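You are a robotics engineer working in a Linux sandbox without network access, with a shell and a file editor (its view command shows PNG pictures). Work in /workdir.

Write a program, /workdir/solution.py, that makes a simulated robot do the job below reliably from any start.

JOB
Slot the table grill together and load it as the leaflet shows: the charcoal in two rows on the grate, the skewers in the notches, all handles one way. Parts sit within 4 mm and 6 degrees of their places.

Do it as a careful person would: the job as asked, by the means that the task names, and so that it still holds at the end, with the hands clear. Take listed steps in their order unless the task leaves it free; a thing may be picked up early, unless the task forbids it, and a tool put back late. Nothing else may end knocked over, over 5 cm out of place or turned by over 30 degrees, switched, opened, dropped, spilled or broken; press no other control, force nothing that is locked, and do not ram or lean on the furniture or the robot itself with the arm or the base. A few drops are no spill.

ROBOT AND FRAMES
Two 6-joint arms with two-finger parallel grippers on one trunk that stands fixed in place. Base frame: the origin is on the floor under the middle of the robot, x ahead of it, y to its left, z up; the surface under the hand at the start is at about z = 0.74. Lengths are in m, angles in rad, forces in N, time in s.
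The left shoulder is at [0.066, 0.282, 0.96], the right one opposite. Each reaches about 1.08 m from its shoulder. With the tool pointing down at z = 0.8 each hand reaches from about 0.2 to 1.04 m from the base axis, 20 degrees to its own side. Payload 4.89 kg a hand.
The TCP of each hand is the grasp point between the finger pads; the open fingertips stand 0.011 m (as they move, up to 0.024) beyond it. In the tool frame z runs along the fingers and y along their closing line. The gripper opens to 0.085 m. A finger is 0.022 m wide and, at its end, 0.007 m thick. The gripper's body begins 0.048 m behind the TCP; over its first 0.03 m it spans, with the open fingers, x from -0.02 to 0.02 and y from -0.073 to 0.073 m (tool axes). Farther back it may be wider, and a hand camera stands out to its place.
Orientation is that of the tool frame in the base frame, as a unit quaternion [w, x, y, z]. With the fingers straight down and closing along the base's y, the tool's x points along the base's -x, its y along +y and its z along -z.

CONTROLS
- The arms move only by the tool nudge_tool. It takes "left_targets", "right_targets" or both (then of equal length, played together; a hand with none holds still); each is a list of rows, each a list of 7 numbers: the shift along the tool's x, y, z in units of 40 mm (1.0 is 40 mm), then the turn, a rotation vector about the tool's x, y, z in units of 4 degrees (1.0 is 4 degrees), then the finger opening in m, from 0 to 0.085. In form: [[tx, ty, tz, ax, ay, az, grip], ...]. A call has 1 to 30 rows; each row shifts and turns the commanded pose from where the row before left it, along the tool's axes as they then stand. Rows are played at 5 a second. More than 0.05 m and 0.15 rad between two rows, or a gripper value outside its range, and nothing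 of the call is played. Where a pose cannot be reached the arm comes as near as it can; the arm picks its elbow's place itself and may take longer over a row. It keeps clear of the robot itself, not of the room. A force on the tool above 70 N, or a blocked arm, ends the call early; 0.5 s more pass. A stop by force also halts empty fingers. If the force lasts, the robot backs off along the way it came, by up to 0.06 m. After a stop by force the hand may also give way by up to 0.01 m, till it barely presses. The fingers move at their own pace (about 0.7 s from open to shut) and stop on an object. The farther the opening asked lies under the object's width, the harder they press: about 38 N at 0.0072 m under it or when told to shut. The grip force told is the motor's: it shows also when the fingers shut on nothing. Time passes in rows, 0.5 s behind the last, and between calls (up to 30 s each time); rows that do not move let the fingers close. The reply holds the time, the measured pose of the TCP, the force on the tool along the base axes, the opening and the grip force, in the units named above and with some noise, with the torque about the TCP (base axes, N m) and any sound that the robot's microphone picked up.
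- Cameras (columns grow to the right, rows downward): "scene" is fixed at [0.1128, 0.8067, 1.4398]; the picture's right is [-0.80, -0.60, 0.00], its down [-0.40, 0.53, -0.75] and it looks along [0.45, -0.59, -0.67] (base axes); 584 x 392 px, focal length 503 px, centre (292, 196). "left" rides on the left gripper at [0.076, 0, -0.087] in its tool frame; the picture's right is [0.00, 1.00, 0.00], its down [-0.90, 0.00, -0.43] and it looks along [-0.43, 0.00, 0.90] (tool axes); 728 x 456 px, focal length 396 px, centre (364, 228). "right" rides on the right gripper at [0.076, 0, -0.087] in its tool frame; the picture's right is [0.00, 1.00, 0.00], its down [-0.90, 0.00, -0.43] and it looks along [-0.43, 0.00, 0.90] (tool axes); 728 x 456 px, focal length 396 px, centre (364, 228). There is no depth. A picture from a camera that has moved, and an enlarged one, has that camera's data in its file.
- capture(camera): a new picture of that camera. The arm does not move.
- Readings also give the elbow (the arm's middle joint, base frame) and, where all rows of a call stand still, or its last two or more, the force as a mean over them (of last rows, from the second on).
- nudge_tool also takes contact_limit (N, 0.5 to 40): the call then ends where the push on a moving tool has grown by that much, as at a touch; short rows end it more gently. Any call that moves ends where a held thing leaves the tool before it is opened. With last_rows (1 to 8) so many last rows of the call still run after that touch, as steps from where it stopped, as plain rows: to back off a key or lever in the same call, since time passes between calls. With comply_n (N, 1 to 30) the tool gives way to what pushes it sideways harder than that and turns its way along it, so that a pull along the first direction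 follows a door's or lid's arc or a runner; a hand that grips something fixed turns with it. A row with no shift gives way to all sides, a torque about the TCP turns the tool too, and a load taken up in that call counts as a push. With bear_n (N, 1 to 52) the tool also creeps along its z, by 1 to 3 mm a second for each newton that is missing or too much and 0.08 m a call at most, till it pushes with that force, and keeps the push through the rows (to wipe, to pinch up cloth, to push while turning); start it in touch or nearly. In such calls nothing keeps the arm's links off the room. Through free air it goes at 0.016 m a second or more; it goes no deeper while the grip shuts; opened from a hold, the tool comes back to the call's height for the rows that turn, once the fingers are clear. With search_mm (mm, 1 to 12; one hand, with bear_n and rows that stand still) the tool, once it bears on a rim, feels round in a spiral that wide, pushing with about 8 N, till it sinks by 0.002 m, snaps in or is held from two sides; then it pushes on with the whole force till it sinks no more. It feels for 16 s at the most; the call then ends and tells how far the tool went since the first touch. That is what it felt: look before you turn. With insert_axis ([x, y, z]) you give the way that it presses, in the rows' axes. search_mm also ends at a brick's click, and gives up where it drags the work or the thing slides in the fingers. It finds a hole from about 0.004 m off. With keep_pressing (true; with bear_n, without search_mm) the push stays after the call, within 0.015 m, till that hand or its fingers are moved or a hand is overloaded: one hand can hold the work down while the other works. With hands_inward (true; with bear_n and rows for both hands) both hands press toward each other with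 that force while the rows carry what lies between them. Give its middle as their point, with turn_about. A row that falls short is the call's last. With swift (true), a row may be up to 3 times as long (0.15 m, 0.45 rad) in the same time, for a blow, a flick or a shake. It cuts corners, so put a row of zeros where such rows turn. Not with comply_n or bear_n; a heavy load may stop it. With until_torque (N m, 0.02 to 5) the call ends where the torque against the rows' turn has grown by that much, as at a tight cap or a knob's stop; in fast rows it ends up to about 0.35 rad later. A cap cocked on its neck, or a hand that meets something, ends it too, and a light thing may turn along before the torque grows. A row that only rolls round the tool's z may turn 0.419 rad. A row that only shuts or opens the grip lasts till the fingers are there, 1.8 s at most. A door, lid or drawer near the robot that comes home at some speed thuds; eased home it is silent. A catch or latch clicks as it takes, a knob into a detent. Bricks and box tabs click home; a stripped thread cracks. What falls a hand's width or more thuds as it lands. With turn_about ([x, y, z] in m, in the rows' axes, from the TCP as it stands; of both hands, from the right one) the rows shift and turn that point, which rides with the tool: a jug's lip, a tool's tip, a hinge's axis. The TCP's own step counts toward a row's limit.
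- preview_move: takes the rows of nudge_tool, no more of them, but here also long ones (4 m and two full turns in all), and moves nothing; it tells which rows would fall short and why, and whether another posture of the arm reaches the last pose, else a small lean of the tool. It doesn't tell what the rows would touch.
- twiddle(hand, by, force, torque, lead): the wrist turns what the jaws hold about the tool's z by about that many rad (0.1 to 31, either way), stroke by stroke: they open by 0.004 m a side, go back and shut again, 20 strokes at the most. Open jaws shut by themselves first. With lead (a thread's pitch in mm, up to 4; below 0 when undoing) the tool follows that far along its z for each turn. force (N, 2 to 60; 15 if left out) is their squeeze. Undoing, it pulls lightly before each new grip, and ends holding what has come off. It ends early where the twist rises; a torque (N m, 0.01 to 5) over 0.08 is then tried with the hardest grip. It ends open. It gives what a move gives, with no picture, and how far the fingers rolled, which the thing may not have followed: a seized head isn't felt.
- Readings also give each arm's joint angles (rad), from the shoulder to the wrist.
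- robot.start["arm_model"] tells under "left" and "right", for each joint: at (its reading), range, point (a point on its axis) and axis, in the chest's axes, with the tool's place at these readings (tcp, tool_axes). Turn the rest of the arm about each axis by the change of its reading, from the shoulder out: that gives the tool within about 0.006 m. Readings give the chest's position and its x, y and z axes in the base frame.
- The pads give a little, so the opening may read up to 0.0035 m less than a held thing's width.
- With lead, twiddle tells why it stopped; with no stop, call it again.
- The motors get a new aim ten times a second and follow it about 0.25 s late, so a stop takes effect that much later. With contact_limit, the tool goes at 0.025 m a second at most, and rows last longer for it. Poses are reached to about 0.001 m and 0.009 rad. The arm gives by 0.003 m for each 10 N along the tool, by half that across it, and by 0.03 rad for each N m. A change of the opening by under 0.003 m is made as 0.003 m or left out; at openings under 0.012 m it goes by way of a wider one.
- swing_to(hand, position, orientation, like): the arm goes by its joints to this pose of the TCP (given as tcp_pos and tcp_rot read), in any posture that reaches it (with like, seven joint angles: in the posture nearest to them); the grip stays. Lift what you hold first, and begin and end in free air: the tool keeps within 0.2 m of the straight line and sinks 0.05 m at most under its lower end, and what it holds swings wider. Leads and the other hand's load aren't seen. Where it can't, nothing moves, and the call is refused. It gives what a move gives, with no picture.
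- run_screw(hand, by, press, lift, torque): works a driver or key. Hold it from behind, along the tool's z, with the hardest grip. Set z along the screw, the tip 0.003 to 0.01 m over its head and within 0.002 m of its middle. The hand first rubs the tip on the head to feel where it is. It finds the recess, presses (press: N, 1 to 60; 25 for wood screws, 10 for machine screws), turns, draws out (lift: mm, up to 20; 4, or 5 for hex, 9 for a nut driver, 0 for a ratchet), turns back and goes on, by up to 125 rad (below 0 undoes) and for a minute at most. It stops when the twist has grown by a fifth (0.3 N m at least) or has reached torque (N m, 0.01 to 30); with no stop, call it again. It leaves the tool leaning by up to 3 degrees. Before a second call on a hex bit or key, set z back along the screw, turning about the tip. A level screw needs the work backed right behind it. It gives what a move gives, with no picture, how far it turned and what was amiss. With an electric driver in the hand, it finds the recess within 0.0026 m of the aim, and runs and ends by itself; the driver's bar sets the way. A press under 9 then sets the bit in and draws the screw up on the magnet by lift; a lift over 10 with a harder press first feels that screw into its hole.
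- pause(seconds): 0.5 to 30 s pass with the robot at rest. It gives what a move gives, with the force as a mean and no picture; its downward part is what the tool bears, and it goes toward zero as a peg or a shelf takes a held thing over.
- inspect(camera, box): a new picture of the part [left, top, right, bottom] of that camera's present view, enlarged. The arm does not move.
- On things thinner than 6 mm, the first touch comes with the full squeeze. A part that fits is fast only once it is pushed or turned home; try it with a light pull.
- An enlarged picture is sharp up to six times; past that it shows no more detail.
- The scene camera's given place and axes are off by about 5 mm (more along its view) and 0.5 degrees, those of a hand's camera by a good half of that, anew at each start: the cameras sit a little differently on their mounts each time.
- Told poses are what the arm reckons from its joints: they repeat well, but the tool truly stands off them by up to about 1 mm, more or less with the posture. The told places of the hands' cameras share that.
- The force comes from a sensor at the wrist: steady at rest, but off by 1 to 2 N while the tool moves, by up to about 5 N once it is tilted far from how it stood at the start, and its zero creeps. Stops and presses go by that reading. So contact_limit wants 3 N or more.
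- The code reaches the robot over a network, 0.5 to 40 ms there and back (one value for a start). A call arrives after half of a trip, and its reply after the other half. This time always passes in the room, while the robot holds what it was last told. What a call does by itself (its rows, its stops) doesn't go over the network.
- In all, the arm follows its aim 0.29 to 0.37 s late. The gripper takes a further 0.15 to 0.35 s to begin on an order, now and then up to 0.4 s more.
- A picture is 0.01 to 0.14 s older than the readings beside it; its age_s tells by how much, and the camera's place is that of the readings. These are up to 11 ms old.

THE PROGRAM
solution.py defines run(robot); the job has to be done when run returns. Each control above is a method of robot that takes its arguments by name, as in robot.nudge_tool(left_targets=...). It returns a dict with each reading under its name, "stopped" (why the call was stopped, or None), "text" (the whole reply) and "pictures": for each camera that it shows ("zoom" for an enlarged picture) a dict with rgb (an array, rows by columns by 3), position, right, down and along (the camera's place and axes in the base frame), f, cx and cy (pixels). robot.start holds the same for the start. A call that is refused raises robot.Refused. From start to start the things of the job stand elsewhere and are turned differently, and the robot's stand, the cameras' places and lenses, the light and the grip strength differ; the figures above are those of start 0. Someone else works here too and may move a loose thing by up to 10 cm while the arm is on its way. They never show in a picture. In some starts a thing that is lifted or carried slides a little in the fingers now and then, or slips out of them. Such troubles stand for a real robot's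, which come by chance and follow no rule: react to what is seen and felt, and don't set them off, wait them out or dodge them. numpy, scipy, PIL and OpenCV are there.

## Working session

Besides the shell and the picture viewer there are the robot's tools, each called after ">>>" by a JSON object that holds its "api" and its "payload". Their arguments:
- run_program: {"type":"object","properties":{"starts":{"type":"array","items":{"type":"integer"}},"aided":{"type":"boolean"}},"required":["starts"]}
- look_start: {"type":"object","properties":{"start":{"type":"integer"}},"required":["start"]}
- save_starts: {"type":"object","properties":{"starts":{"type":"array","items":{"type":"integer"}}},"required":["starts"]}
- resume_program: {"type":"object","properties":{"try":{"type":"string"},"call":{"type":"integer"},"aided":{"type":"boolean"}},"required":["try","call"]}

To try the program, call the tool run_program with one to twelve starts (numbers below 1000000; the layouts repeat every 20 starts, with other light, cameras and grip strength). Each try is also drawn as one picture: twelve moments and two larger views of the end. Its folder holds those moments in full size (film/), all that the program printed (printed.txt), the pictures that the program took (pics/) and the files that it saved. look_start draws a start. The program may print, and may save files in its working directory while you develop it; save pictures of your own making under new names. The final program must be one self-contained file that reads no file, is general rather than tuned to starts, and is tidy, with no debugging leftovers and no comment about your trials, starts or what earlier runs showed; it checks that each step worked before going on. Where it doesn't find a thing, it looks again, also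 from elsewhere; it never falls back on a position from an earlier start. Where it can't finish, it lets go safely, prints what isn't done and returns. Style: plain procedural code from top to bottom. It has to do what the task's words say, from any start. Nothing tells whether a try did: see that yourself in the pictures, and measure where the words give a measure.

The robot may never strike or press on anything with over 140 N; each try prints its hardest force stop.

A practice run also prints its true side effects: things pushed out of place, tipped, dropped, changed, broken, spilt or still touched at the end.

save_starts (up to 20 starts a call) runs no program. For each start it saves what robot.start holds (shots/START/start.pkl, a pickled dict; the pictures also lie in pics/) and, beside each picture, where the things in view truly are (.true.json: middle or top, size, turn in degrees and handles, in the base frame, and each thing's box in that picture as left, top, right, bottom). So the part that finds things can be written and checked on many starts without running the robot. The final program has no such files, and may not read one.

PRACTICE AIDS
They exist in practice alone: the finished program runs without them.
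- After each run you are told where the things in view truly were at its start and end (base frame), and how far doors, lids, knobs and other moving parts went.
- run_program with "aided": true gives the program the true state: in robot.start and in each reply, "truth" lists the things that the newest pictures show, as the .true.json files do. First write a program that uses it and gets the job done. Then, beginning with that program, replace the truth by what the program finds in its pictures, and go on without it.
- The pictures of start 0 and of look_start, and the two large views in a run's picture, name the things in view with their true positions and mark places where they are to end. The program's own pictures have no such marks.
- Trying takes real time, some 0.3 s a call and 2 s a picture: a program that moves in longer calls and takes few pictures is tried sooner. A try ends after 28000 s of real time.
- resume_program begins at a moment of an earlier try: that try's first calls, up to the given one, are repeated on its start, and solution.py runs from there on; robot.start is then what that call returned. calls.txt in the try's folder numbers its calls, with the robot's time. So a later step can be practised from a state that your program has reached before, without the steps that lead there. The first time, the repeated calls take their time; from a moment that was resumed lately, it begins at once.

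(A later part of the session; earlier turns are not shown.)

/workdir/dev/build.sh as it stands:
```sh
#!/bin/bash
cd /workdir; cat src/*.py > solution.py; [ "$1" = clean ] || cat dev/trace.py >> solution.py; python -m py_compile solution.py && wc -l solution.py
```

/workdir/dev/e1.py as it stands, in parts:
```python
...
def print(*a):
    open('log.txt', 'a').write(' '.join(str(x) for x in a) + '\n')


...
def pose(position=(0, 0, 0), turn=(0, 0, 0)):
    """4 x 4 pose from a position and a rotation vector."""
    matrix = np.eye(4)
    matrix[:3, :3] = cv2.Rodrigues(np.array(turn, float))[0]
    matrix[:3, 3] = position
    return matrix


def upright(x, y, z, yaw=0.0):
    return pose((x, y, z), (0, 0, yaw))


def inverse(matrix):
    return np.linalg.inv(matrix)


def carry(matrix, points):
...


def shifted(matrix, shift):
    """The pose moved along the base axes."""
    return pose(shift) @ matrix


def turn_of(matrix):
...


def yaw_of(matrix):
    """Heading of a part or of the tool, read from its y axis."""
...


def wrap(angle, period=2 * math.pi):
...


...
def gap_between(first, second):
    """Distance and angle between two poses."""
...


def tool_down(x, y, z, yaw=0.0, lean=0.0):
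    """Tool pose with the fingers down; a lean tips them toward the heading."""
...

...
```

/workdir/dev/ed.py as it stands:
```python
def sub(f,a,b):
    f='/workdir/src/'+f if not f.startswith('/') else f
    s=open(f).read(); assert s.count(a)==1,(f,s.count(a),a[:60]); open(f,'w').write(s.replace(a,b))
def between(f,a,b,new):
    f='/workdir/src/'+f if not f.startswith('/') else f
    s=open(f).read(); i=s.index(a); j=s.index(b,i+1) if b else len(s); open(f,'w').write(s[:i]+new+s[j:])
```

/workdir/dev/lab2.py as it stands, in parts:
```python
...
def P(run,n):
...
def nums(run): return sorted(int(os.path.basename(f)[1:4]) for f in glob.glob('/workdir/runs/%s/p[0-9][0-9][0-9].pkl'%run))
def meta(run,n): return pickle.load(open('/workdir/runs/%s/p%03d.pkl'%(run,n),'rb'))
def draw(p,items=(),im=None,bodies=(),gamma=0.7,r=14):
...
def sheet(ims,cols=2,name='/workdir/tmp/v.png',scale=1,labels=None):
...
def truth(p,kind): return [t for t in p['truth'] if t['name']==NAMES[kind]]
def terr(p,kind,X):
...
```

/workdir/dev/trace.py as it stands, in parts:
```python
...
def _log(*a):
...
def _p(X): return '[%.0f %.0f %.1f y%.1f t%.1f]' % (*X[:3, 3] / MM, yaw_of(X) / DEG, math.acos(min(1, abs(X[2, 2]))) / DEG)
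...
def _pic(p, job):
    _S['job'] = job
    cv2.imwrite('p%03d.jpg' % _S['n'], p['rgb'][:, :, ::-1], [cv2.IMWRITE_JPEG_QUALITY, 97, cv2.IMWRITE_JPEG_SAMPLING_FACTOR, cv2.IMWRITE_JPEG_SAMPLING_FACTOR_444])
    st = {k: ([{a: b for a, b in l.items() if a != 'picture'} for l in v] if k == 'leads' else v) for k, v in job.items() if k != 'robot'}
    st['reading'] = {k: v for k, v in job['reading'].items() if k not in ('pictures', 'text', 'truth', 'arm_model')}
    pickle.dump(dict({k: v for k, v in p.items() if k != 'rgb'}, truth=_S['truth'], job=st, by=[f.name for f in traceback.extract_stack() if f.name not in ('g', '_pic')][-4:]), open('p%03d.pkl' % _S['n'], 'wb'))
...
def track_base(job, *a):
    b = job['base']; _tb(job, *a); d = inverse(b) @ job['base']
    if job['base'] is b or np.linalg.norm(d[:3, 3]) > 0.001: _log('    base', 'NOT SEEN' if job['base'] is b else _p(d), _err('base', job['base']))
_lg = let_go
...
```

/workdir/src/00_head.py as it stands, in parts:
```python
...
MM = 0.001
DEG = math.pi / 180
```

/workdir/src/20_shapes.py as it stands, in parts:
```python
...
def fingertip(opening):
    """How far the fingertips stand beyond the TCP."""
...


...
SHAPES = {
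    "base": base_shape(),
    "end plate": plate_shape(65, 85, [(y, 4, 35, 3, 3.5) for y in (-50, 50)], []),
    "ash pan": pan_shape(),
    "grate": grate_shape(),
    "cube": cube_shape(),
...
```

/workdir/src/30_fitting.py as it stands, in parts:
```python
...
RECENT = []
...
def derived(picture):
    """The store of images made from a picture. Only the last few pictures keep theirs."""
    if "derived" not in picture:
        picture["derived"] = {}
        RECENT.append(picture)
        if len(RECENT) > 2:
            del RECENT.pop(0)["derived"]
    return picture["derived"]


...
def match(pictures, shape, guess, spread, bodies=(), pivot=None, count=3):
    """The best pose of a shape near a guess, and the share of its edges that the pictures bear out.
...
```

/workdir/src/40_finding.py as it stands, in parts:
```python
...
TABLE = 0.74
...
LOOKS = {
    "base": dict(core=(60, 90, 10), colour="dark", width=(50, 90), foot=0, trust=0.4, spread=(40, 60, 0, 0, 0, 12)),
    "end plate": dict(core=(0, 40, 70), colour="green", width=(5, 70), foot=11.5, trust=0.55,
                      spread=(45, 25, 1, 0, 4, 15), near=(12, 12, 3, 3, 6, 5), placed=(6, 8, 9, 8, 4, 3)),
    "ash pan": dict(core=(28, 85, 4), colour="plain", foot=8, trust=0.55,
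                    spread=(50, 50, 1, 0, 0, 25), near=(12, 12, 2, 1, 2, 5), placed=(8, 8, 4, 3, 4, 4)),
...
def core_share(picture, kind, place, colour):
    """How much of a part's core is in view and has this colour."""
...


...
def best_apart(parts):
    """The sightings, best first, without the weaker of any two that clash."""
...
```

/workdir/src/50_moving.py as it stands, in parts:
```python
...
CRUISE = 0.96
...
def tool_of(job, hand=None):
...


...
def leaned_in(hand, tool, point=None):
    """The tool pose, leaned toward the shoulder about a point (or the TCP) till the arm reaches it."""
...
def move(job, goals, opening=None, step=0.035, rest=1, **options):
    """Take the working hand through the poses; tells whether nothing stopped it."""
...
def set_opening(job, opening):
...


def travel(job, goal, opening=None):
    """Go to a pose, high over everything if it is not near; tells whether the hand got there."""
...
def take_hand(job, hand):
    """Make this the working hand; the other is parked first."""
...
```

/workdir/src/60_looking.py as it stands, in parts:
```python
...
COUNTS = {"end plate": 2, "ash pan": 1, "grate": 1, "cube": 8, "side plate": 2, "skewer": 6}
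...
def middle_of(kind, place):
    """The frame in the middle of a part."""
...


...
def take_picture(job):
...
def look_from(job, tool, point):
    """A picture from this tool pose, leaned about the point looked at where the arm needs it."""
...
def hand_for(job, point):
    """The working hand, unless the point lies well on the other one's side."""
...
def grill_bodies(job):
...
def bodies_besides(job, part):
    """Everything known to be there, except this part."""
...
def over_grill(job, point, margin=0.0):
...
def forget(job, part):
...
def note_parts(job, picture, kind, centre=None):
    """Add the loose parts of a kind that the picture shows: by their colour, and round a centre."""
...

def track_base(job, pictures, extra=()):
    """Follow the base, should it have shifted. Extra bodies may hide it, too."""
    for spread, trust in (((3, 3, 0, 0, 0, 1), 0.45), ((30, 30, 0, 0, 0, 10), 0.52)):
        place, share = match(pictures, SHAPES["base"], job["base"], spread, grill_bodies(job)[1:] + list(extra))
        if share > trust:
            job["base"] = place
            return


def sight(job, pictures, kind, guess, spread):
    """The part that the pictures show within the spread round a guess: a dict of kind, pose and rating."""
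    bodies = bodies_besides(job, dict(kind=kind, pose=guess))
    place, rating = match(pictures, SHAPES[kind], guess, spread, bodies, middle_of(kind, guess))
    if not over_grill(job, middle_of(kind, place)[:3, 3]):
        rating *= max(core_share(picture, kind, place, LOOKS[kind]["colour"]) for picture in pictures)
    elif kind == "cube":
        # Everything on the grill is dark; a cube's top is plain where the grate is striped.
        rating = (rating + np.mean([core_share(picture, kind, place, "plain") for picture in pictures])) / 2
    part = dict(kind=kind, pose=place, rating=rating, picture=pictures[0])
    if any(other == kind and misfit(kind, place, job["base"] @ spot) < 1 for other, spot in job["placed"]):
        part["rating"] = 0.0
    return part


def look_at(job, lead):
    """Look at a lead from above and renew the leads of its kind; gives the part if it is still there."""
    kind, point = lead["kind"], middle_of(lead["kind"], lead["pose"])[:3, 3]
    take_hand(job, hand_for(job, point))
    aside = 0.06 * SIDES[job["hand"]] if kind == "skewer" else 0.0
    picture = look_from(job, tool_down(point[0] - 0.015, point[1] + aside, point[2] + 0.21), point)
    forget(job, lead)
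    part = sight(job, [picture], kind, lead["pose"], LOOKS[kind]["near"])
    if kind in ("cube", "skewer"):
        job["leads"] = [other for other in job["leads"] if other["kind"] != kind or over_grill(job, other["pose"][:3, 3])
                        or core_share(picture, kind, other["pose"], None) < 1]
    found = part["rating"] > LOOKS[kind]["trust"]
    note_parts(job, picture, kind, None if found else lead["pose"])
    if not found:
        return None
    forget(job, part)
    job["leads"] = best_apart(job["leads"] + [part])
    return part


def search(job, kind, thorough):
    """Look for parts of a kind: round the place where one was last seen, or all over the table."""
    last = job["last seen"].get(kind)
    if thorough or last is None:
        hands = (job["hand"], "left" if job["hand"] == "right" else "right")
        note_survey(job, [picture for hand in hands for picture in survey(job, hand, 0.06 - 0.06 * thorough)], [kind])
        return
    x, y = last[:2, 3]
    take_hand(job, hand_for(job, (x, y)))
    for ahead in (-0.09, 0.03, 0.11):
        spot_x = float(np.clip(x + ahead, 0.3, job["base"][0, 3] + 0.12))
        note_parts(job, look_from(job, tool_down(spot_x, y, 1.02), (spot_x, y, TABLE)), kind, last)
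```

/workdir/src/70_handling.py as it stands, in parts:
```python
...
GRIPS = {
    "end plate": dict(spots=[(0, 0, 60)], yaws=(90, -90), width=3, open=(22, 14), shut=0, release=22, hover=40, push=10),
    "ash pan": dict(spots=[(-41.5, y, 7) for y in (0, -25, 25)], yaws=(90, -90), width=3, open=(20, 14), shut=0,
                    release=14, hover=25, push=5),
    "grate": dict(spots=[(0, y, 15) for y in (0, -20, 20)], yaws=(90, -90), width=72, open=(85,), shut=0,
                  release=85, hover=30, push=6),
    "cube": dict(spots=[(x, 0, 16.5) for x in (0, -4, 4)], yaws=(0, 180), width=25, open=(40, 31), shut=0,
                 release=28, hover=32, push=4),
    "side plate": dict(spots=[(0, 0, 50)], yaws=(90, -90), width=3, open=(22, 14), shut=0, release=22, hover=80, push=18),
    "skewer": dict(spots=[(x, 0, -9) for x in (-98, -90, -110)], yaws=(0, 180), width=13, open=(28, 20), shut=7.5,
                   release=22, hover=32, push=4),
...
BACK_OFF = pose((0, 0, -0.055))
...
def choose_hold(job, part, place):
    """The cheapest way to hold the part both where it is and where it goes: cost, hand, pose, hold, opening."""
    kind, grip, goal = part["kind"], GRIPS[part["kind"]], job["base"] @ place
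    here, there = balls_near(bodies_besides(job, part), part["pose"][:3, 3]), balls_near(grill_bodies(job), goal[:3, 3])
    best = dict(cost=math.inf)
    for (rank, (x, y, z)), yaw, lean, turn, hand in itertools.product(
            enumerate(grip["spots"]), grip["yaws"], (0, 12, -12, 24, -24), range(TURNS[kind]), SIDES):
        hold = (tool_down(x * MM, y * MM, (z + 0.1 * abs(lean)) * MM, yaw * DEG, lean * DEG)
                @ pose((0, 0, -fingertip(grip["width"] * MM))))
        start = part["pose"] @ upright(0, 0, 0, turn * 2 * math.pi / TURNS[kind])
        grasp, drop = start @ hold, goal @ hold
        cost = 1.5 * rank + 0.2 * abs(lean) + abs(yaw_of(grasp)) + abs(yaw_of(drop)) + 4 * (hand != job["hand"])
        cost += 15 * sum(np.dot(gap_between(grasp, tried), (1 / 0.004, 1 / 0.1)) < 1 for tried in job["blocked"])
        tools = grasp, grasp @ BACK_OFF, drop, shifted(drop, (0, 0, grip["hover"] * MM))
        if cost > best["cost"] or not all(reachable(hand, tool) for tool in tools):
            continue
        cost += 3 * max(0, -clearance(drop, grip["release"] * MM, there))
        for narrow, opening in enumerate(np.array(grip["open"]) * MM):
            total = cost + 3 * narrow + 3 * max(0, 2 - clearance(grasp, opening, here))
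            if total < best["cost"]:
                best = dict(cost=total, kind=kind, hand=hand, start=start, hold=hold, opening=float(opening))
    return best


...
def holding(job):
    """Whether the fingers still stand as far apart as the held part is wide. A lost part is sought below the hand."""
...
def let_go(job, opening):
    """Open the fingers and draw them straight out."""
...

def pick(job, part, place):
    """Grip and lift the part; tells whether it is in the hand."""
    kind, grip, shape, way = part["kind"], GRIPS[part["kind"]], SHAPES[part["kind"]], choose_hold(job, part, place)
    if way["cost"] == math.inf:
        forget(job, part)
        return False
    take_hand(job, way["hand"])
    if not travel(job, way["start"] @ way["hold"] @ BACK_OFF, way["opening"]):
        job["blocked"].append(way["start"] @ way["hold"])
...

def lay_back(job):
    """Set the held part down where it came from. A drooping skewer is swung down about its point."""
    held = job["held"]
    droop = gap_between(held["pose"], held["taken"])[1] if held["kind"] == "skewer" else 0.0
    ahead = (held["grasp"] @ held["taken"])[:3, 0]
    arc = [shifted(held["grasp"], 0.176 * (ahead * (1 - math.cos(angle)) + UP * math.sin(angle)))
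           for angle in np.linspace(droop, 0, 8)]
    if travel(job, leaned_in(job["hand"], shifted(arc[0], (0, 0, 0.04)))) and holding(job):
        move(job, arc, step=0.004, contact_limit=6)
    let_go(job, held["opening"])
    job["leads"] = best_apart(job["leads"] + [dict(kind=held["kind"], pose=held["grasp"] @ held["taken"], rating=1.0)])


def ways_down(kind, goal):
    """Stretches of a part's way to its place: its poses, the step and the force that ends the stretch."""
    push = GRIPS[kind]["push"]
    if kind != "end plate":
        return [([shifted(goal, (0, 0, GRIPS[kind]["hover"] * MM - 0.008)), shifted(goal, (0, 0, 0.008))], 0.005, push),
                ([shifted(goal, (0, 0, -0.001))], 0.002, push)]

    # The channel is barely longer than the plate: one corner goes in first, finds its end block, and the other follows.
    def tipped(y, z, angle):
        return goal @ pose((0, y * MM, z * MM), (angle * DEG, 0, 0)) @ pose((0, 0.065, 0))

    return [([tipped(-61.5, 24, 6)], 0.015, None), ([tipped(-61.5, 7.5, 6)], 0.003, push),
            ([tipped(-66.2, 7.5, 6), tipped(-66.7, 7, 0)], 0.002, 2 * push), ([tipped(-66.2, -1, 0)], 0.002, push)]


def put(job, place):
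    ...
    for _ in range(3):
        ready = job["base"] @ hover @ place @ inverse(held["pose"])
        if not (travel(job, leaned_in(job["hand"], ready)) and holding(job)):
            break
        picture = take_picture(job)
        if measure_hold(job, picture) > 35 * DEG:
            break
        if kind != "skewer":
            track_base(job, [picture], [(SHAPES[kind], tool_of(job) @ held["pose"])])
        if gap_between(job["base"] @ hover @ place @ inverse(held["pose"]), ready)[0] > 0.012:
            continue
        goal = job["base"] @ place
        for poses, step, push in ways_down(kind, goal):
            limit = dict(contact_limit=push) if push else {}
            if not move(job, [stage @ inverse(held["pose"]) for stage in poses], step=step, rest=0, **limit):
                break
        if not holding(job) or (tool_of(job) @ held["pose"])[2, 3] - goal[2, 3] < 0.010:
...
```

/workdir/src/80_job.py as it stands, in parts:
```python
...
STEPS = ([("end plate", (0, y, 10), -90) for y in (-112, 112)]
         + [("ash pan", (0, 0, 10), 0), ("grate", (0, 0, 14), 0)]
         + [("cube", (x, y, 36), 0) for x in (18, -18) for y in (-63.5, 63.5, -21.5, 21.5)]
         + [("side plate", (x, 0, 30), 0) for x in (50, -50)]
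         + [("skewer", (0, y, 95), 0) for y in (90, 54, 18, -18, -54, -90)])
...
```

View /workdir/tmp/v.png

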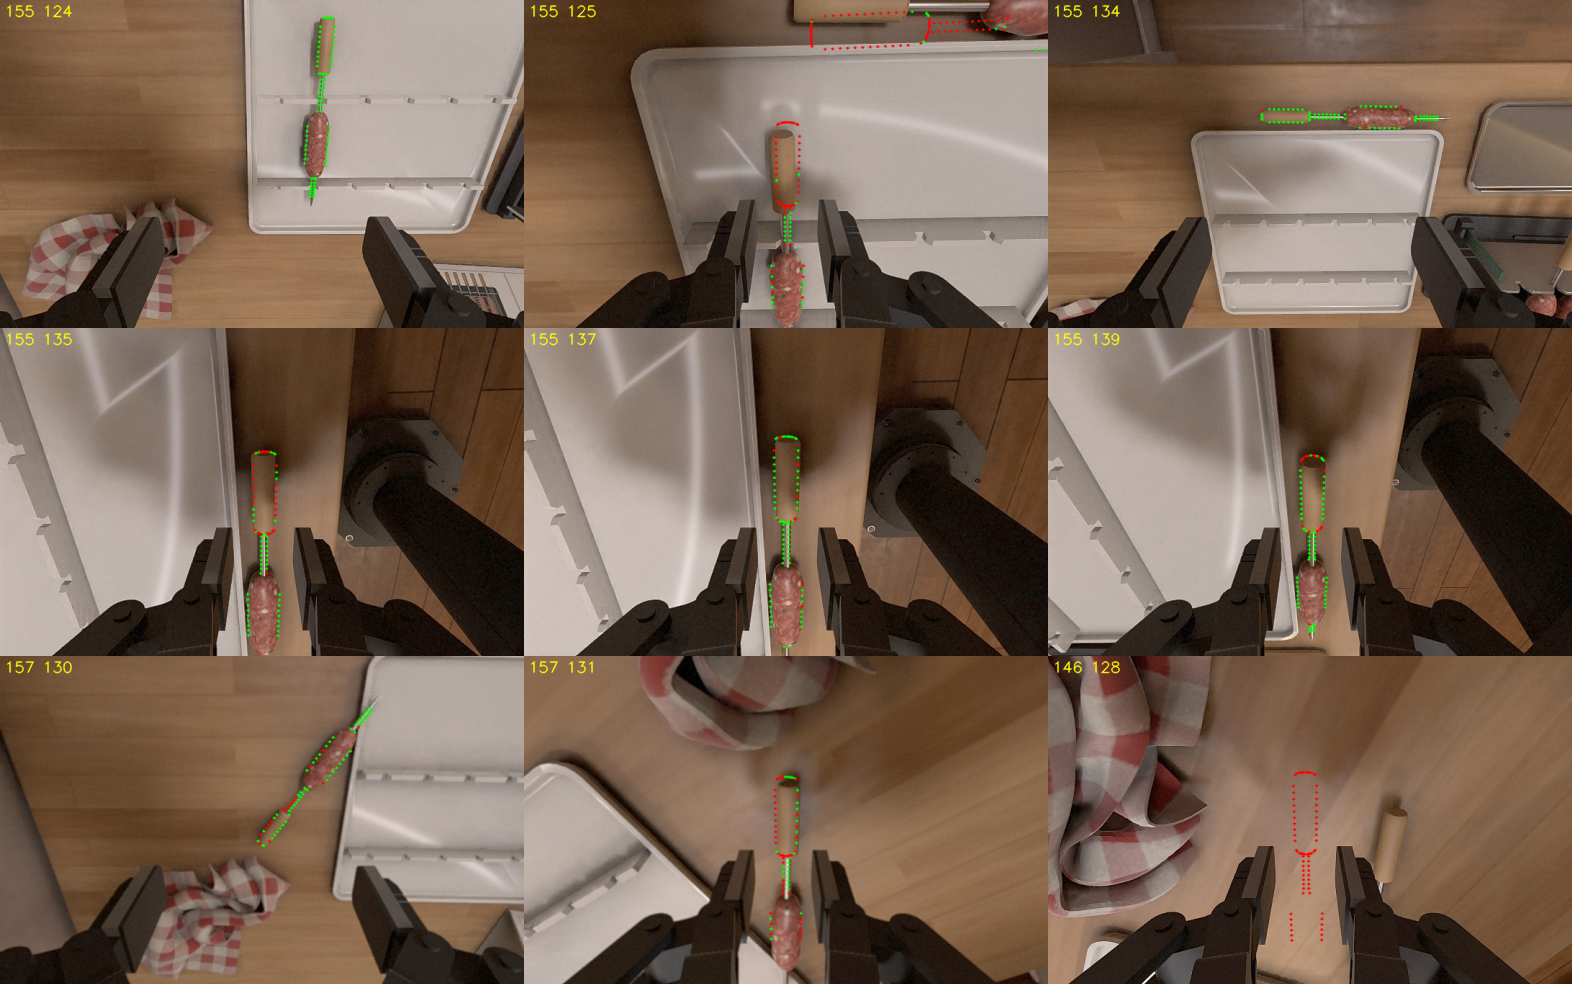

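```bash
cd /workdir && sed -n '/p033/,/p046/p' runs/016_start158/log.txt | cut -c1-130; grep -A3 "p043   pick ok" runs/014_start124/log.txt | cut -c1-130; cat > tmp/a8.py <<'EOF'
exec(open('/workdir/dev/lab2.py').read())
import re
for run in sorted(os.path.basename(d) for d in glob.glob('/workdir/runs/01[346]*')):
    out=[]
    for l in open('/workdir/runs/%s/log.txt'%run):
        m=re.search(r'p(\d+) +hold \[(.*?)\] \[(.*?)\] err (\[.*?\])?',l)
        if m:
            k=len(meta(run,int(m[1]))['job']['placed'])
            if k in (0,1,2,3,12,13): a=m[2].split(); out.append('%s:%s,%s,%s'%('EEPG........SS'[k],a[0],a[2],m[3].split()[1]))
    print(run[-3:],'  '.join(out))
p=P('016_start158',34); j=p['job']; h=j['held']; T=p['gripper'][1]
sheet([draw(p,[(SHAPES['end plate'],T@h['pose'])]),draw(P('016_start158',44),[(SHAPES['grate'],meta('016_start158',44)['gripper'][1]@meta('016_start158',44)['job']['held']['pose'])])])
EOF
python tmp/a8.py
```

```text
 160 p033   pick ok left cost 1.6 [664 335 834.8 y-89.6 t0.2] open 22 w 2.7 err [-0.9  0.3  2. ] ty0.2 tt0
 164 p034     hold [-5.6 -1.1  0.8] [ 0.1  7.2 -0.3] err [ 2.3 -1.2  0.4] ty-0.1 tt0
 172 p034     release at [3 112 13.0 y-90.0 t0.7] [ 6.7 -1.7  8.6]
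 179 p036 seated end plate 0.77 [-1.1 -0.2  0.2] [ 0.3 -0.   0.1] err [-0.3 -0.5 -0.3] ty-0.2 tt0
 182 p037   look left ash pan 0.84 [597 335 746.8 y0.0 t1.2] err [ 0.3 -0.3 -1.2] ty0.0 tt0
 196 p038   pick ok left cost 3.1 [639 335 777.0 y-90.0 t1.2] open 20 w 2.7 err [-0.8  0.8  0.2] ty0.1 tt0
 204 p039     hold [-0.3  0.   0.1] [0. 0. 0.] err [ 0.7 -0.2  1.9] ty-0.2 tt1
 204 p039     base [1 1 0.0 y0.1 t0.0] err [0.7 0.7 0. ] ty-0.1 tt0
 207 p039     release at [0 -0 11.0 y-0.0 t0.1] [-0.4  0.1  1.8]
 217 p041     base [-1 -1 0.0 y-0.0 t0.0] err [-0.1 -0.4  0. ] ty-0.2 tt0
 217 p041 seated ash pan 0.79 [-0.1  1.9  1. ] [0.3 0.6 0.3] err [-0.2  0.5  1. ] ty0.1 tt0
 220 p042   look left grate 0.73 [457 397 743.1 y-9.0 t1.9] err [-0.4 -0.2 -0.9] ty0.0 tt2
 235 p043   pick ok left cost 3.0 [458 398 773.6 y81.0 t1.9] open 85 w 72.0 err [ 0.7 -0.5 -1.7] ty-0.2 tt2
 240 p044     hold [-0.3 -1.2 -2.1] [ 0.5 -0.5 -0.4] err [ 1.3 -0.8 -0.1] ty0.3 tt0
 240 p044     base [1 2 0.0 y0.0 t0.0] err [0.9 1.2 0. ] ty-0.1 tt0
 242 p044       stop: row 5 (left hand): the force on the tool changed  [648.9  40.6 786. ] [ 1.4  0.  -1.1] lim 6
 244 p044     release at [0 0 17.6 y-0.1 t0.5] [ 1.4  0.  -1.1]
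 253 p046     base [-1 -2 0.0 y-0.1 t0.0] err [ 0.  -0.4  0. ] ty-0.2 tt0
 264 p043   pick ok left cost 3.1 [439 278 777.9 y-88.1 t0.2] open 85 w 71.9 err [-0.5 -0.4 -0.3] ty-0.1 tt0
 273 p044     hold [-0.4  0.  -0.2] [ 0.  -0.2 -0. ] err [0.  0.6 3.7] ty0.0 tt1
 275 p044       stop: row 5 (left hand): the force on the tool changed  [602.8 -30.8 788.2] [ 0.8  1.1 -1.9] lim 6
 277 p044     release at [0 -0 17.9 y-0.2 t0.5] [ 0.8  1.1 -1.9]
120 E:-0.4,0.7,-0.3  E:-0.3,0.,-0.4  P:0.3,-0.2,0.1  G:-0.5,0.3,-0.1  S:-0.4,-0.8,-0.4  S:-0.1,0.1,0.2
121 E:0.2,0.2,-0.4  E:0.3,0.1,-0.  P:0.6,0.,-0.2
123 E:-0.9,0.,-0.2  E:-0.1,-0.2,-0.1  P:-0.5,-0.2,-0.2  G:0.3,0.1,0.1
133 E:-0.8,0.2,-0.6  E:-0.2,0.7,-0.1  P:0.1,-0.4,0.4  G:-0.,0.4,0.2  S:0.2,-0.5,-0.1  S:0.4,0.1,0.1
122 E:-0.6,-0.3,-0.2  E:0.2,-0.4,0.1  P:-0.2,0.3,0.1  G:-0.,0.1,0.1  S:-0.2,-0.4,-0.1  S:-0.1,-0.5,-0.1
124 E:-0.4,0.8,0.1  E:-0.,0.2,0.3  P:-0.4,0.1,0.1  G:-0.4,-0.2,-0.2  S:0.6,0.1,-0.  S:0.1,-0.8,-0.1
127 E:0.9,0.2,0.1  E:-0.8,-0.1,-0.3  P:0.4,-0.3,0.1  G:0.3,0.3,0.2  S:-0.,-0.1,-0.1  S:0.3,0.7,-0.2
128 E:-0.3,-0.3,0.2  E:0.3,0.3,0.1  P:0.1,0.2,0.2  G:-0.6,0.2,0.  S:-0.1,0.2,0.2  S:0.,0.8,-0.
130 E:0.1,-0.3,0.2  E:0.5,-0.,0.2  P:0.3,-0.1,0.2  G:0.4,0.1,0.1  S:0.2,0.6,0.2  S:0.6,0.2,0.
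139 E:1.1,0.8,-0.5  E:0.2,0.4,-0.4  P:-0.1,-0.1,0.1  G:0.5,-0.,-0.  S:0.6,-0.6,0.  S:-0.1,0.5,-0.1
145 E:-0.3,0.5,-0.5  E:-0.2,0.2,0.  P:-0.1,4.3,0.3  G:-0.2,0.1,-0.1  S:-1.2,4.7,-0.1  S:-0.3,-0.3,0.4
146 E:0.3,0.4,-0.5  E:0.2,-0.,-0.1  P:-0.7,0.5,-0.3  G:0.1,0.,-0.  S:-0.8,-0.1,-0.3  S:-0.5,0.8,0.2
149 E:-0.6,-0.,-1.  E:-0.5,2.1,-0.9  P:-0.2,2.,-1.  G:0.3,0.9,-0.  S:-0.3,0.5,-0.1  S:0.1,0.4,0.2
151 E:1.1,-0.6,0.1  E:0.3,0.2,0.  P:0.2,-0.3,-0.1  G:0.3,-0.2,0.  S:0.1,0.1,-0.2  S:-0.2,-0.2,0.3
152 E:0.8,-0.6,0.1  E:0.4,-0.3,0.1  P:-0.,1.9,0.5  G:-0.4,-0.3,-0.1  S:0.6,-0.5,0.1  S:-0.3,-0.7,-0.3
154 E:-0.4,0.5,0.2  E:-0.7,-0.4,-0.1  P:-0.4,-0.4,0.2  G:-0.4,0.1,0.1  S:0.4,-0.7,0.4  S:-0.1,0.5,-0.1
155 E:-0.5,0.5,-0.2  E:0.2,0.9,-0.7  P:-0.2,-0.2,-0.2  G:-0.4,0.6,-0.  S:-0.,0.1,-0.5  S:0.7,-0.3,0.1
156 E:0.8,0.1,-0.1  E:-0.1,0.5,0.2  P:-0.2,0.4,-0.1  G:-0.5,0.5,-0.1  S:-0.3,-1.,-0.5  S:0.2,0.5,0.1
157 E:0.2,-0.,-0.3  E:-1.6,0.5,-0.4  P:-0.2,0.8,-0.4  G:-0.2,-0.2,-0.1  S:-1.3,1.5,0.2  S:-1.2,0.6,0.2
158 E:0.,0.1,-0.2  E:-5.6,0.8,7.2  P:-0.3,0.1,0.  G:-0.3,-2.1,-0.5  S:0.2,-0.3,0.3  S:-0.3,0.5,0.
```

View /workdir/tmp/v.png

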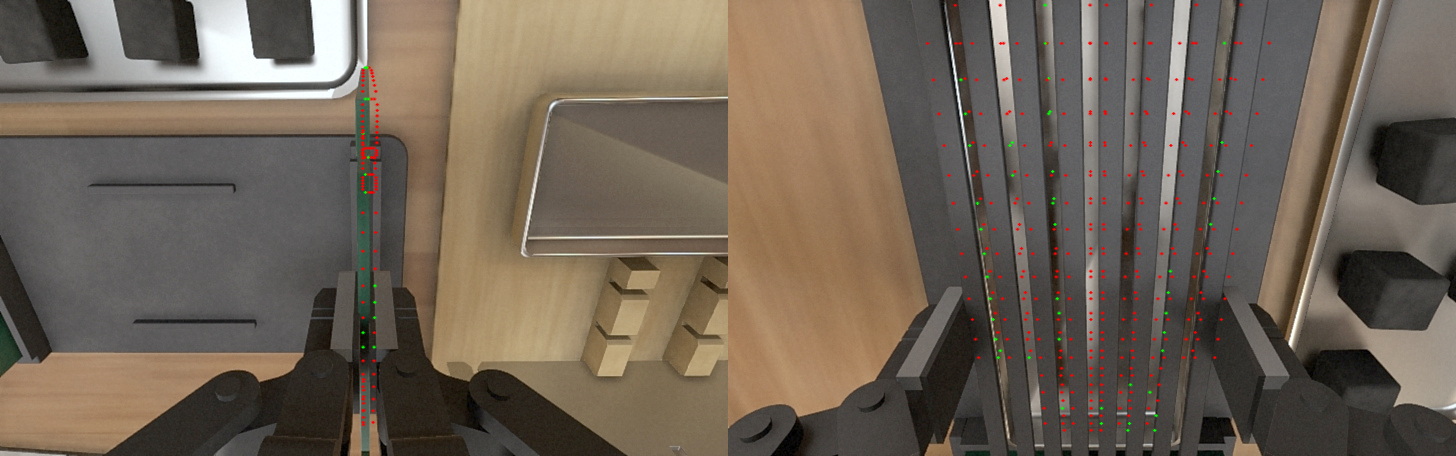

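```bash
cd /workdir && python - <<'EOF'
exec(open('/workdir/dev/ed.py').read())
sub('30_fitting.py','len(RECENT) > 2','len(RECENT) > 3')
F='60_looking.py'
between(F,'def track_base','def sight','''def track_base(job, pictures, extra=(), least=0.0):
    """Follow the base, should it have shifted by the least distance or more. Extra bodies may hide it, too."""
    for spread, trust in (((3, 3, 0, 0, 0, 1), 0.45), ((30, 30, 0, 0, 0, 10), 0.52), ((110, 110, 0, 0, 0, 30), 0.58)):
        place, share = match(pictures, SHAPES["base"], job["base"], spread, grill_bodies(job)[1:] + list(extra))
        if share > trust:
            if gap_between(place, job["base"])[0] >= least:
                job["base"] = place
            return


''')
sub(F,'picture=pictures[0])','pictures=pictures)')
between(F,'def look_at','def search','''def views_of(job, lead):
    """Pictures of a lead from above. A skewer is seen twice, lying across the picture with both ends in view."""
    point = middle_of(lead["kind"], lead["pose"])[:3, 3]
    take_hand(job, hand_for(job, point))
    if lead["kind"] != "skewer":
        return [look_from(job, tool_down(point[0] - 0.015, point[1], point[2] + 0.21), point)]
    across = upright(*lead["pose"][:3, 3], wrap(yaw_of(lead["pose"]) + math.pi / 2, math.pi))
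    return [look_from(job, across @ tool_down(ahead, 0, 0.19), point) for ahead in (-0.05, 0.05)]


def look_at(job, lead):
    """Look at a lead and renew the leads of its kind; gives the part if it is still there."""
    kind, pictures = lead["kind"], views_of(job, lead)
    forget(job, lead)
    guesses = [lead["pose"] @ upright(0, 0, 0, yaw) for yaw in ((0, math.pi) if kind == "skewer" else (0,))]
    part = max((sight(job, pictures, kind, guess, LOOKS[kind]["near"]) for guess in guesses), key=lambda part: part["rating"])
    if kind == "cube":
        job["leads"] = [other for other in job["leads"] if other["kind"] != kind or over_grill(job, other["pose"][:3, 3])
                        or core_share(pictures[0], kind, other["pose"], None) < 1]
    found = part["rating"] > LOOKS[kind]["trust"]
    for picture in pictures:
        note_parts(job, picture, kind, None if found else lead["pose"])
    if not found:
        return None
    forget(job, part)
    job["leads"] = best_apart(job["leads"] + [part])
    return part


''')
F='70_handling.py'
sub(F,'(x, 0, 16.5)','(x, 0, 17)')
sub(F,'open=(28, 20), shut=7.5','open=(24, 18), shut=7.5')
sub(F,'''        for narrow, opening in enumerate(np.array(grip["open"]) * MM):''','''        for narrow, opening in enumerate(np.array(grip["open"][-1:] if job["blocked"] else grip["open"]) * MM):''')
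between(F,'def pick','def lay_back','''def between_pads(step):
    """What flat pads leave of a held part's step in the tool frame: it can slide along them and tip."""
    return pose(step[:3, 3] * (1, 0, 1), turn_of(step) * (0, 1, 0))


def pick(job, part, place):
    """Grip and lift the part; tells whether it is in the hand."""
    kind, grip, shape, way = part["kind"], GRIPS[part["kind"]], SHAPES[part["kind"]], choose_hold(job, part, place)
    if way["cost"] == math.inf:
        forget(job, part)
        return False
    take_hand(job, way["hand"])
    if not travel(job, way["start"] @ way["hold"] @ BACK_OFF, way["opening"]):
        job["blocked"].append(way["start"] @ way["hold"])
        return False
    picture, bodies = take_picture(job), bodies_besides(job, part)
    start, _ = match([picture] + part["pictures"], shape, way["start"], np.array(LOOKS[kind]["near"]) * (0.7, 0.7, 1.5, 1, 1, 0.7),
                     bodies, middle_of(kind, way["start"]))
    if match([picture], shape, start, (2, 2, 1, 0, 0, 1), bodies, middle_of(kind, start))[1] < 0.8 * LOOKS[kind]["trust"]:
        return False

    grasp = start @ way["hold"]
    low = shifted(grasp, (0, 0, max(0, TABLE + 0.0015 - carry(grasp, (0, 0, fingertip(0)))[2])))
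    free = move(job, [low @ pose((0, 0, -0.036))], step=0.01, rest=0, contact_limit=5)
    if not (free and move(job, [low], step=0.004, contact_limit=5)):
        if gap_between(tool_of(job), low)[0] > 0.004:
            job["blocked"].append(grasp)
            move(job, [tool_of(job) @ BACK_OFF], step=0.015)
            return False
        move(job, [tool_of(job) @ pose((0, 0, -0.001))])
    set_opening(job, grip["shut"] * MM)
    forget(job, part)
    taken = between_pads(inverse(tool_of(job)) @ grasp) @ inverse(way["hold"])
    job["held"] = dict(kind=kind, grasp=tool_of(job), opening=way["opening"], taken=taken, pose=taken)
    if holding(job):
        top = leaned_in(job["hand"], shifted(low, (0, 0, CRUISE - low[2, 3])))
        if move(job, [shifted(low, (0, 0, 0.04))], step=0.015, rest=0) and holding(job):
            move(job, [top], step=0.025, rest=2)
    if not holding(job):
        let_go(job, way["opening"])
    return bool(job["held"])


def measure_hold(job, picture):
    """Renew the held part's pose in the hand; gives how far it has tipped since it was taken."""
    held, tool = job["held"], tool_of(job)
    kind, shape, pads = held["kind"], SHAPES[held["kind"]], tool @ pose((0, 0, 0.012))
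    place, share = match([picture], shape, tool @ held["pose"], (1.5, 2.5, 1.5, 0.3, 1, 0.6), pivot=pads)
    if "plate" not in kind:
        place = tool @ held["pose"]
    share += 0.06
    for tip in (0, 15, 30, 45, 60, 75) if kind == "skewer" else (0,):
        guess = pads @ pose((0, 0, 0.003), (0, tip * DEG * np.sign(held["taken"][1, 1]), 0)) @ inverse(pads) @ tool @ held["taken"]
        other, rating = match([picture], shape, guess, (2, 2.5, 7, 0, 0, 0.6) if kind == "cube" else (6, 2.5, 7, 0.3, 9, 0.6),
                              pivot=pads)
        if rating > share:
            place, share = other, rating
    if share > 0.5:
        held["pose"] = between_pads(inverse(tool) @ place @ inverse(held["taken"])) @ held["taken"]
    return gap_between(held["pose"], held["taken"])[1]


''')
between(F,'def ways_down','    # The channel is barely','''def ways_down(held, goal):
    """Stretches of a part's way to its place: its poses, the step and the force that ends the stretch."""
    kind, push = held["kind"], GRIPS[held["kind"]]["push"]
    end = -0.001
    if kind == "cube":
        # Only the last 5 mm of the fingers are slim enough to open between the cubes and the grate's ends.
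        end = max(end, 0.020 - carry(inverse(held["pose"]), (0, 0, fingertip(0)))[2])
    if kind != "end plate":
        return [([shifted(goal, (0, 0, GRIPS[kind]["hover"] * MM - 0.008)), shifted(goal, (0, 0, 0.009))], 0.005, push),
                ([shifted(goal, (0, 0, end))], 0.002, push)]

''')
sub(F,'ways_down(kind, goal):','ways_down(held, goal):')
sub(F,'''[(SHAPES[kind], tool_of(job) @ held["pose"])])''','''[(SHAPES[kind], tool_of(job) @ held["pose"])], 0.005 * (kind in ("ash pan", "grate")))''')
sub('80_job.py','(-63.5, 63.5, -21.5, 21.5)','(-64.3, 64.3, -21.5, 21.5)')
T='/workdir/dev/trace.py'
sub(T,"if a != 'picture'","if a != 'pictures'")
sub(T,"if job['base'] is b or np.linalg.norm(d[:3, 3]) > 0.001: _log('    base', 'NOT SEEN' if job['base'] is b else _p(d)","if (job['base'] is b and not a[2:] == (0.005,)) or np.linalg.norm(d[:3, 3]) > 0.001: _log('    base', 'NOT SEEN' if job['base'] is b else _p(d)")
EOF
dev/build.sh; cat > tmp/a9.py <<'EOF'
exec(open('/workdir/dev/lab2.py').read())
# replay measure_hold on stored hover pictures
E={}
for run in sorted(os.path.basename(d) for d in glob.glob('/workdir/runs/01[46]*')):
    for n in nums(run):
        m=meta(run,n); job=m['job']; h=job['held']
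        if not h or 'put' not in m['by']: continue
        kind=h['kind']
        if kind=='cube' and len(job['placed'])>5 or kind=='skewer' and n%3: continue
        p=P(run,n); job=p['job']; job['held']['pose']=h['pose']; before=h['pose']
        measure_hold(job,p); X=tool_of(job)@job['held']['pose']; d=pose((0,0,-0.012))@job['held']['pose']@inverse(before)@pose((0,0,0.012))
        e=terr(p,kind,X); v=np.r_[d[[0,2],3]/MM,turn_of(d)[1]/DEG]
        E.setdefault(kind,[]).append(np.r_[v,e[:3] if e is not None else [np.nan]*3])
        if abs(v).max()>1.8 or (e is not None and abs(e[:3]).max()>2.2): print(run[-3:],n,kind,v,e)
for k,v in E.items(): print(k,len(v),'median abs',np.nanmedian(np.abs(v),0),'p90',np.nanpercentile(np.abs(v),90,0))
EOF
python tmp/a9.py
```

```text
1260 solution.py
122 111 skewer [-1.3  1.9 -1.6] None
122 129 skewer [-3.   2.1 -0.6] None
124 44 grate [-0. -0.  0.] [0.  0.6 3.7 0.  1. ]
124 49 cube [-1.   2.4 -0.1] [-0.3 -0.2 -1.2  0.2  0. ]
128 102 skewer [-1.4  3.1 -2.5] None
128 108 skewer [-1.1  2.9 -2.9] None
128 126 skewer [ 0. -0. -0.] [ -0.1   0.4  -3.6   0.2 120. ]
128 132 skewer [-1.3  2.6 -3.1] None
139 29 end plate [ 1.   0.4 -0.6] [-1.   0.1  5.4  0.1  0. ]
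145 51 cube [0. 0. 0.] [ 2.3  0.3 -1.8 -0.1  0. ]
145 91 side plate [-0.6  3.9 -0.2] [ 0.8 -0.5 -0.1  0.5  0. ]
145 105 skewer [-1.3  3.3 -1.2] [ 3.2  0.  -1.6 -0.3  0. ]
149 123 skewer [-1.6  3.7 -2.1] None
151 49 cube [-1.4  2.3  0.2] [ 0.9  0.3 -1.5 -0.4  0. ]
151 102 skewer [-0. -0. -0.] [ 0.7 -0.1 -2.3 -0.1  0. ]
154 123 skewer [-1.6  2.8 -1.5] None
155 34 end plate [ 0.6  0.6 -0.5] [-0.2 -0.1  2.9 -0.3  0. ]
155 49 cube [-0.3  3.5  0.1] [-0.4  0.2  0.7 -0.3  0. ]
155 114 skewer [-0.9  0.3 -1.6] [ 2.7 -0.2  0.  -0.1  1. ]
155 120 skewer [-2.2  3.   0.6] None
158 39 ash pan [0.3 2.8 0.3] [ 0.7 -0.6 -0.9 -0.2  1. ]
158 56 cube [-0.7  3.  -0.2] [ 0.3 -0.3 -0.6 -0.3  0. ]
end plate 32 median abs [0.2 0.2 0.1 0.4 0.3 0.6] p90 [0.6 0.3 0.5 1.  0.6 1.5]
ash pan 16 median abs [0.  0.  0.  0.7 0.4 0.8] p90 [0.  0.  0.  1.1 0.8 1.5]
grate 16 median abs [0.  0.  0.  0.3 0.6 0.5] p90 [0.  0.  0.  0.6 1.  1.3]
cube 32 median abs [0.  0.  0.  0.4 0.3 0.6] p90 [0.3 2.1 0.1 1.  0.5 1.5]
side plate 32 median abs [0.1 0.3 0.1 0.3 0.3 0.3] p90 [0.6 0.8 0.2 0.6 0.6 0.6]
skewer 81 median abs [0.  0.  0.  1.1 0.3 1.3] p90 [1.1 1.9 0.6 2.4 0.5 2.2]
```

```bash
cd /workdir && sed -n '/p028/,/p031/p' runs/014_start139/log.txt | cut -c1-130; cat > tmp/a1.py <<'EOF'
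exec(open('/workdir/dev/lab2.py').read())
ims=[]
for run,n in (('014_start139',29),('014_start139',34),('016_start155',34),('016_start158',34)):
    p=P(run,n); j=p['job']; h=j['held']; T=p['gripper'][1]
    for dz in (0,5):
        X,s=match([p],SHAPES['end plate'],T@pose((0,0,dz*MM))@h['pose'],(1.5,2.5,1,0.3,1,0.6),pivot=T@pose((0,0,0.012)))
        print(run,n,dz,'%.2f'%s,terr(p,'end plate',X))
        if dz==0: ims.append(cv2.resize(draw(p,[(SHAPES['end plate'],X)],r=8)[40:300,320:410],None,fx=3,fy=3,interpolation=cv2.INTER_CUBIC))
sheet(ims,4)
EOF
python tmp/a1.py
```

```text
 130 p028   pick ok left cost 1.6 [764 385 834.3 y-89.7 t0.3] open 22 w 2.7 err [-0.1  0.   0.2] ty0.2 tt0
 134 p029     hold [ 1.1 -0.1  0.8] [-0.  -0.5  0.1] err [-0.9  0.   5.4] ty-0.0 tt0
 141 p029       stop: row 5 (left hand): the force on the tool changed  [746.7 -24.6 840.4] [ 0.1  0.6 -1.5] lim 10
 143 p029     release at [-1 -112 15.6 y-90.1 t0.2] [ 0.1  0.6 -1.5]
 150 p031 seated end plate 0.73 [-0.3 -0.1 -0.7] [ 0.  -0.   0.1] err [ 0.5  0.3 -1.2] ty0.1 tt0
014_start139 29 0 0.67 [-0.7 -0.   5.7 -0.1  0. ]
014_start139 29 5 0.72 [-0.4 -0.1  0.7  0.   0. ]
014_start139 34 0 0.73 [-0.  -0.2 -0.1 -0.1  0. ]
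014_start139 34 5 0.72 [ 0.7 -0.3 -4.8 -0.1  0. ]
016_start155 34 0 0.82 [-0.2 -0.2  3.3 -0.2  0. ]
016_start155 34 5 0.85 [ 0.4 -0.2 -1.4 -0.2  0. ]
016_start158 34 0 0.77 [ 0.4 -1.1  0.7 -0.1  0. ]
016_start158 34 5 0.73 [ 1.  -1.1 -4.  -0.1  0. ]
```

View /workdir/tmp/v.png

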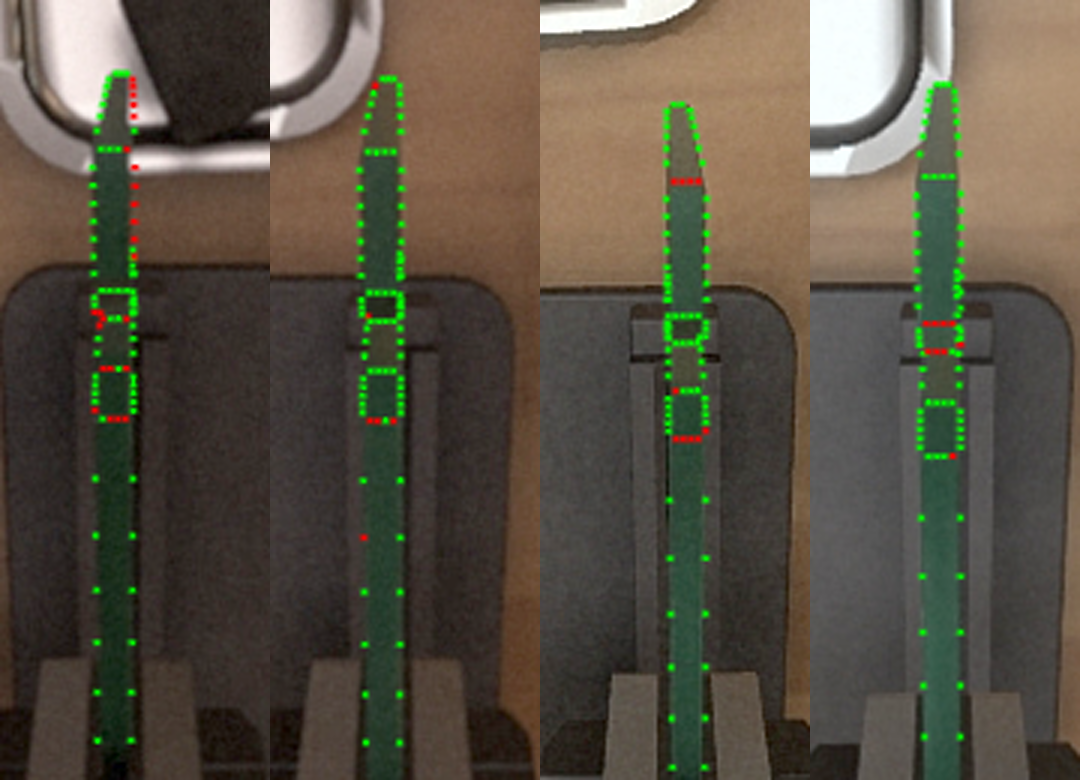

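```bash
cd /workdir && python - <<'EOF'
exec(open('/workdir/dev/ed.py').read())
F='70_handling.py'
sub(F,'''        other, rating = match([picture], shape, guess, (2, 2.5, 7, 0, 0, 0.6) if kind == "cube" else (6, 2.5, 7, 0.3, 9, 0.6),
                              pivot=pads)
''','''        spread = (6 if "plate" in kind else 1.5, 2.5, 7, 0.3, 0 if kind == "cube" else 9, 0.6)
        other, rating = match([picture], shape, guess, spread, pivot=pads)
''')
EOF
dev/build.sh; cat > dev/fin.py <<'EOF'
# true final errors (mm) from the last pictures' truth
exec(open('/workdir/dev/lab2.py').read())
for run in sorted(os.path.basename(d) for d in glob.glob('/workdir/runs/%s*'%sys.argv[1])):
    N=nums(run)
    if not N: continue
    last={}; B=None
    for n in N[-12:]:
        m=meta(run,n)
        if truth(m,'base') and truth(m,'grate'): last=m
    if not last: continue
    b=truth(last,'base')[0]; B=upright(*b['centre'][:2],TABLE,yaw_of(last['job']['base'])); out=[]
    for kind in COUNTS:
        G=[middle_of(k,upright(*np.array((p[0],np.sign(p[1])*64.5,p[2]) if k=='cube' and abs(p[1])>50 else p)*MM,h*DEG))[:3,3] for k,p,h in STEPS if k==kind]; e=[];a=[]
        for t in truth(last,kind):
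            c=carry(inverse(B),t['centre']); e.append(min(np.linalg.norm(c-g) for g in G)/MM); a.append(abs(wrap(t['yaw']-b['yaw'],90))+(t['tilt'] if kind not in('skewer','cube') else 0))
        if e: out.append('%s(%d) %.1f/%d%s'%(kind[:5],len(e),max(e),max(a),' !!' if max(e)>2.9 or max(a)>3 else ''))
    print(run[-3:],'  '.join(out))
EOF
python dev/fin.py 016
```

```text
1260 solution.py
145 end p(2) 1.4/0  ash p(1) 3.2/0 !!  grate(1) 1.0/0  cube(8) 2.6/1  side (2) 0.5/0  skewe(1) 2.8/0
146 end p(2) 0.6/0  ash p(1) 1.0/0  grate(1) 2.2/0  cube(8) 3.6/0 !!  side (2) 0.5/0  skewe(1) 1.1/0
149 end p(2) 1.4/0  ash p(1) 1.0/0  grate(1) 4.1/0 !!  cube(8) 2.0/3  side (2) 0.9/0  skewe(1) 2.3/0
151 end p(2) 1.0/0  ash p(1) 1.4/1  grate(1) 3.2/1 !!  cube(8) 3.6/2 !!  side (2) 1.2/0  skewe(1) 2.1/0
152 end p(2) 0.6/0  ash p(1) 0.0/0  grate(1) 1.0/1  cube(8) 1.6/1  side (2) 0.8/0  skewe(1) 1.4/0
154 end p(2) 0.9/0  ash p(1) 1.4/0  grate(1) 2.0/1  cube(8) 1.7/1  side (2) 1.2/0  skewe(1) 2.8/0
155 end p(2) 1.2/0  ash p(1) 1.0/0  grate(1) 0.0/0  cube(8) 1.6/0  side (2) 1.7/0  skewe(1) 0.9/0
156 end p(2) 0.7/0  ash p(1) 1.0/0  grate(1) 1.4/1  cube(8) 2.4/1  side (2) 1.2/0  skewe(1) 1.4/0
157 end p(2) 1.7/0  ash p(1) 0.0/0  grate(1) 0.0/0  cube(8) 1.8/2  side (2) 1.3/1  skewe(1) 0.7/0
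158 end p(2) 1.9/0  ash p(1) 1.0/0  grate(1) 0.0/0  cube(8) 3.5/1 !!  side (2) 1.7/0  skewe(1) 2.4/0
```

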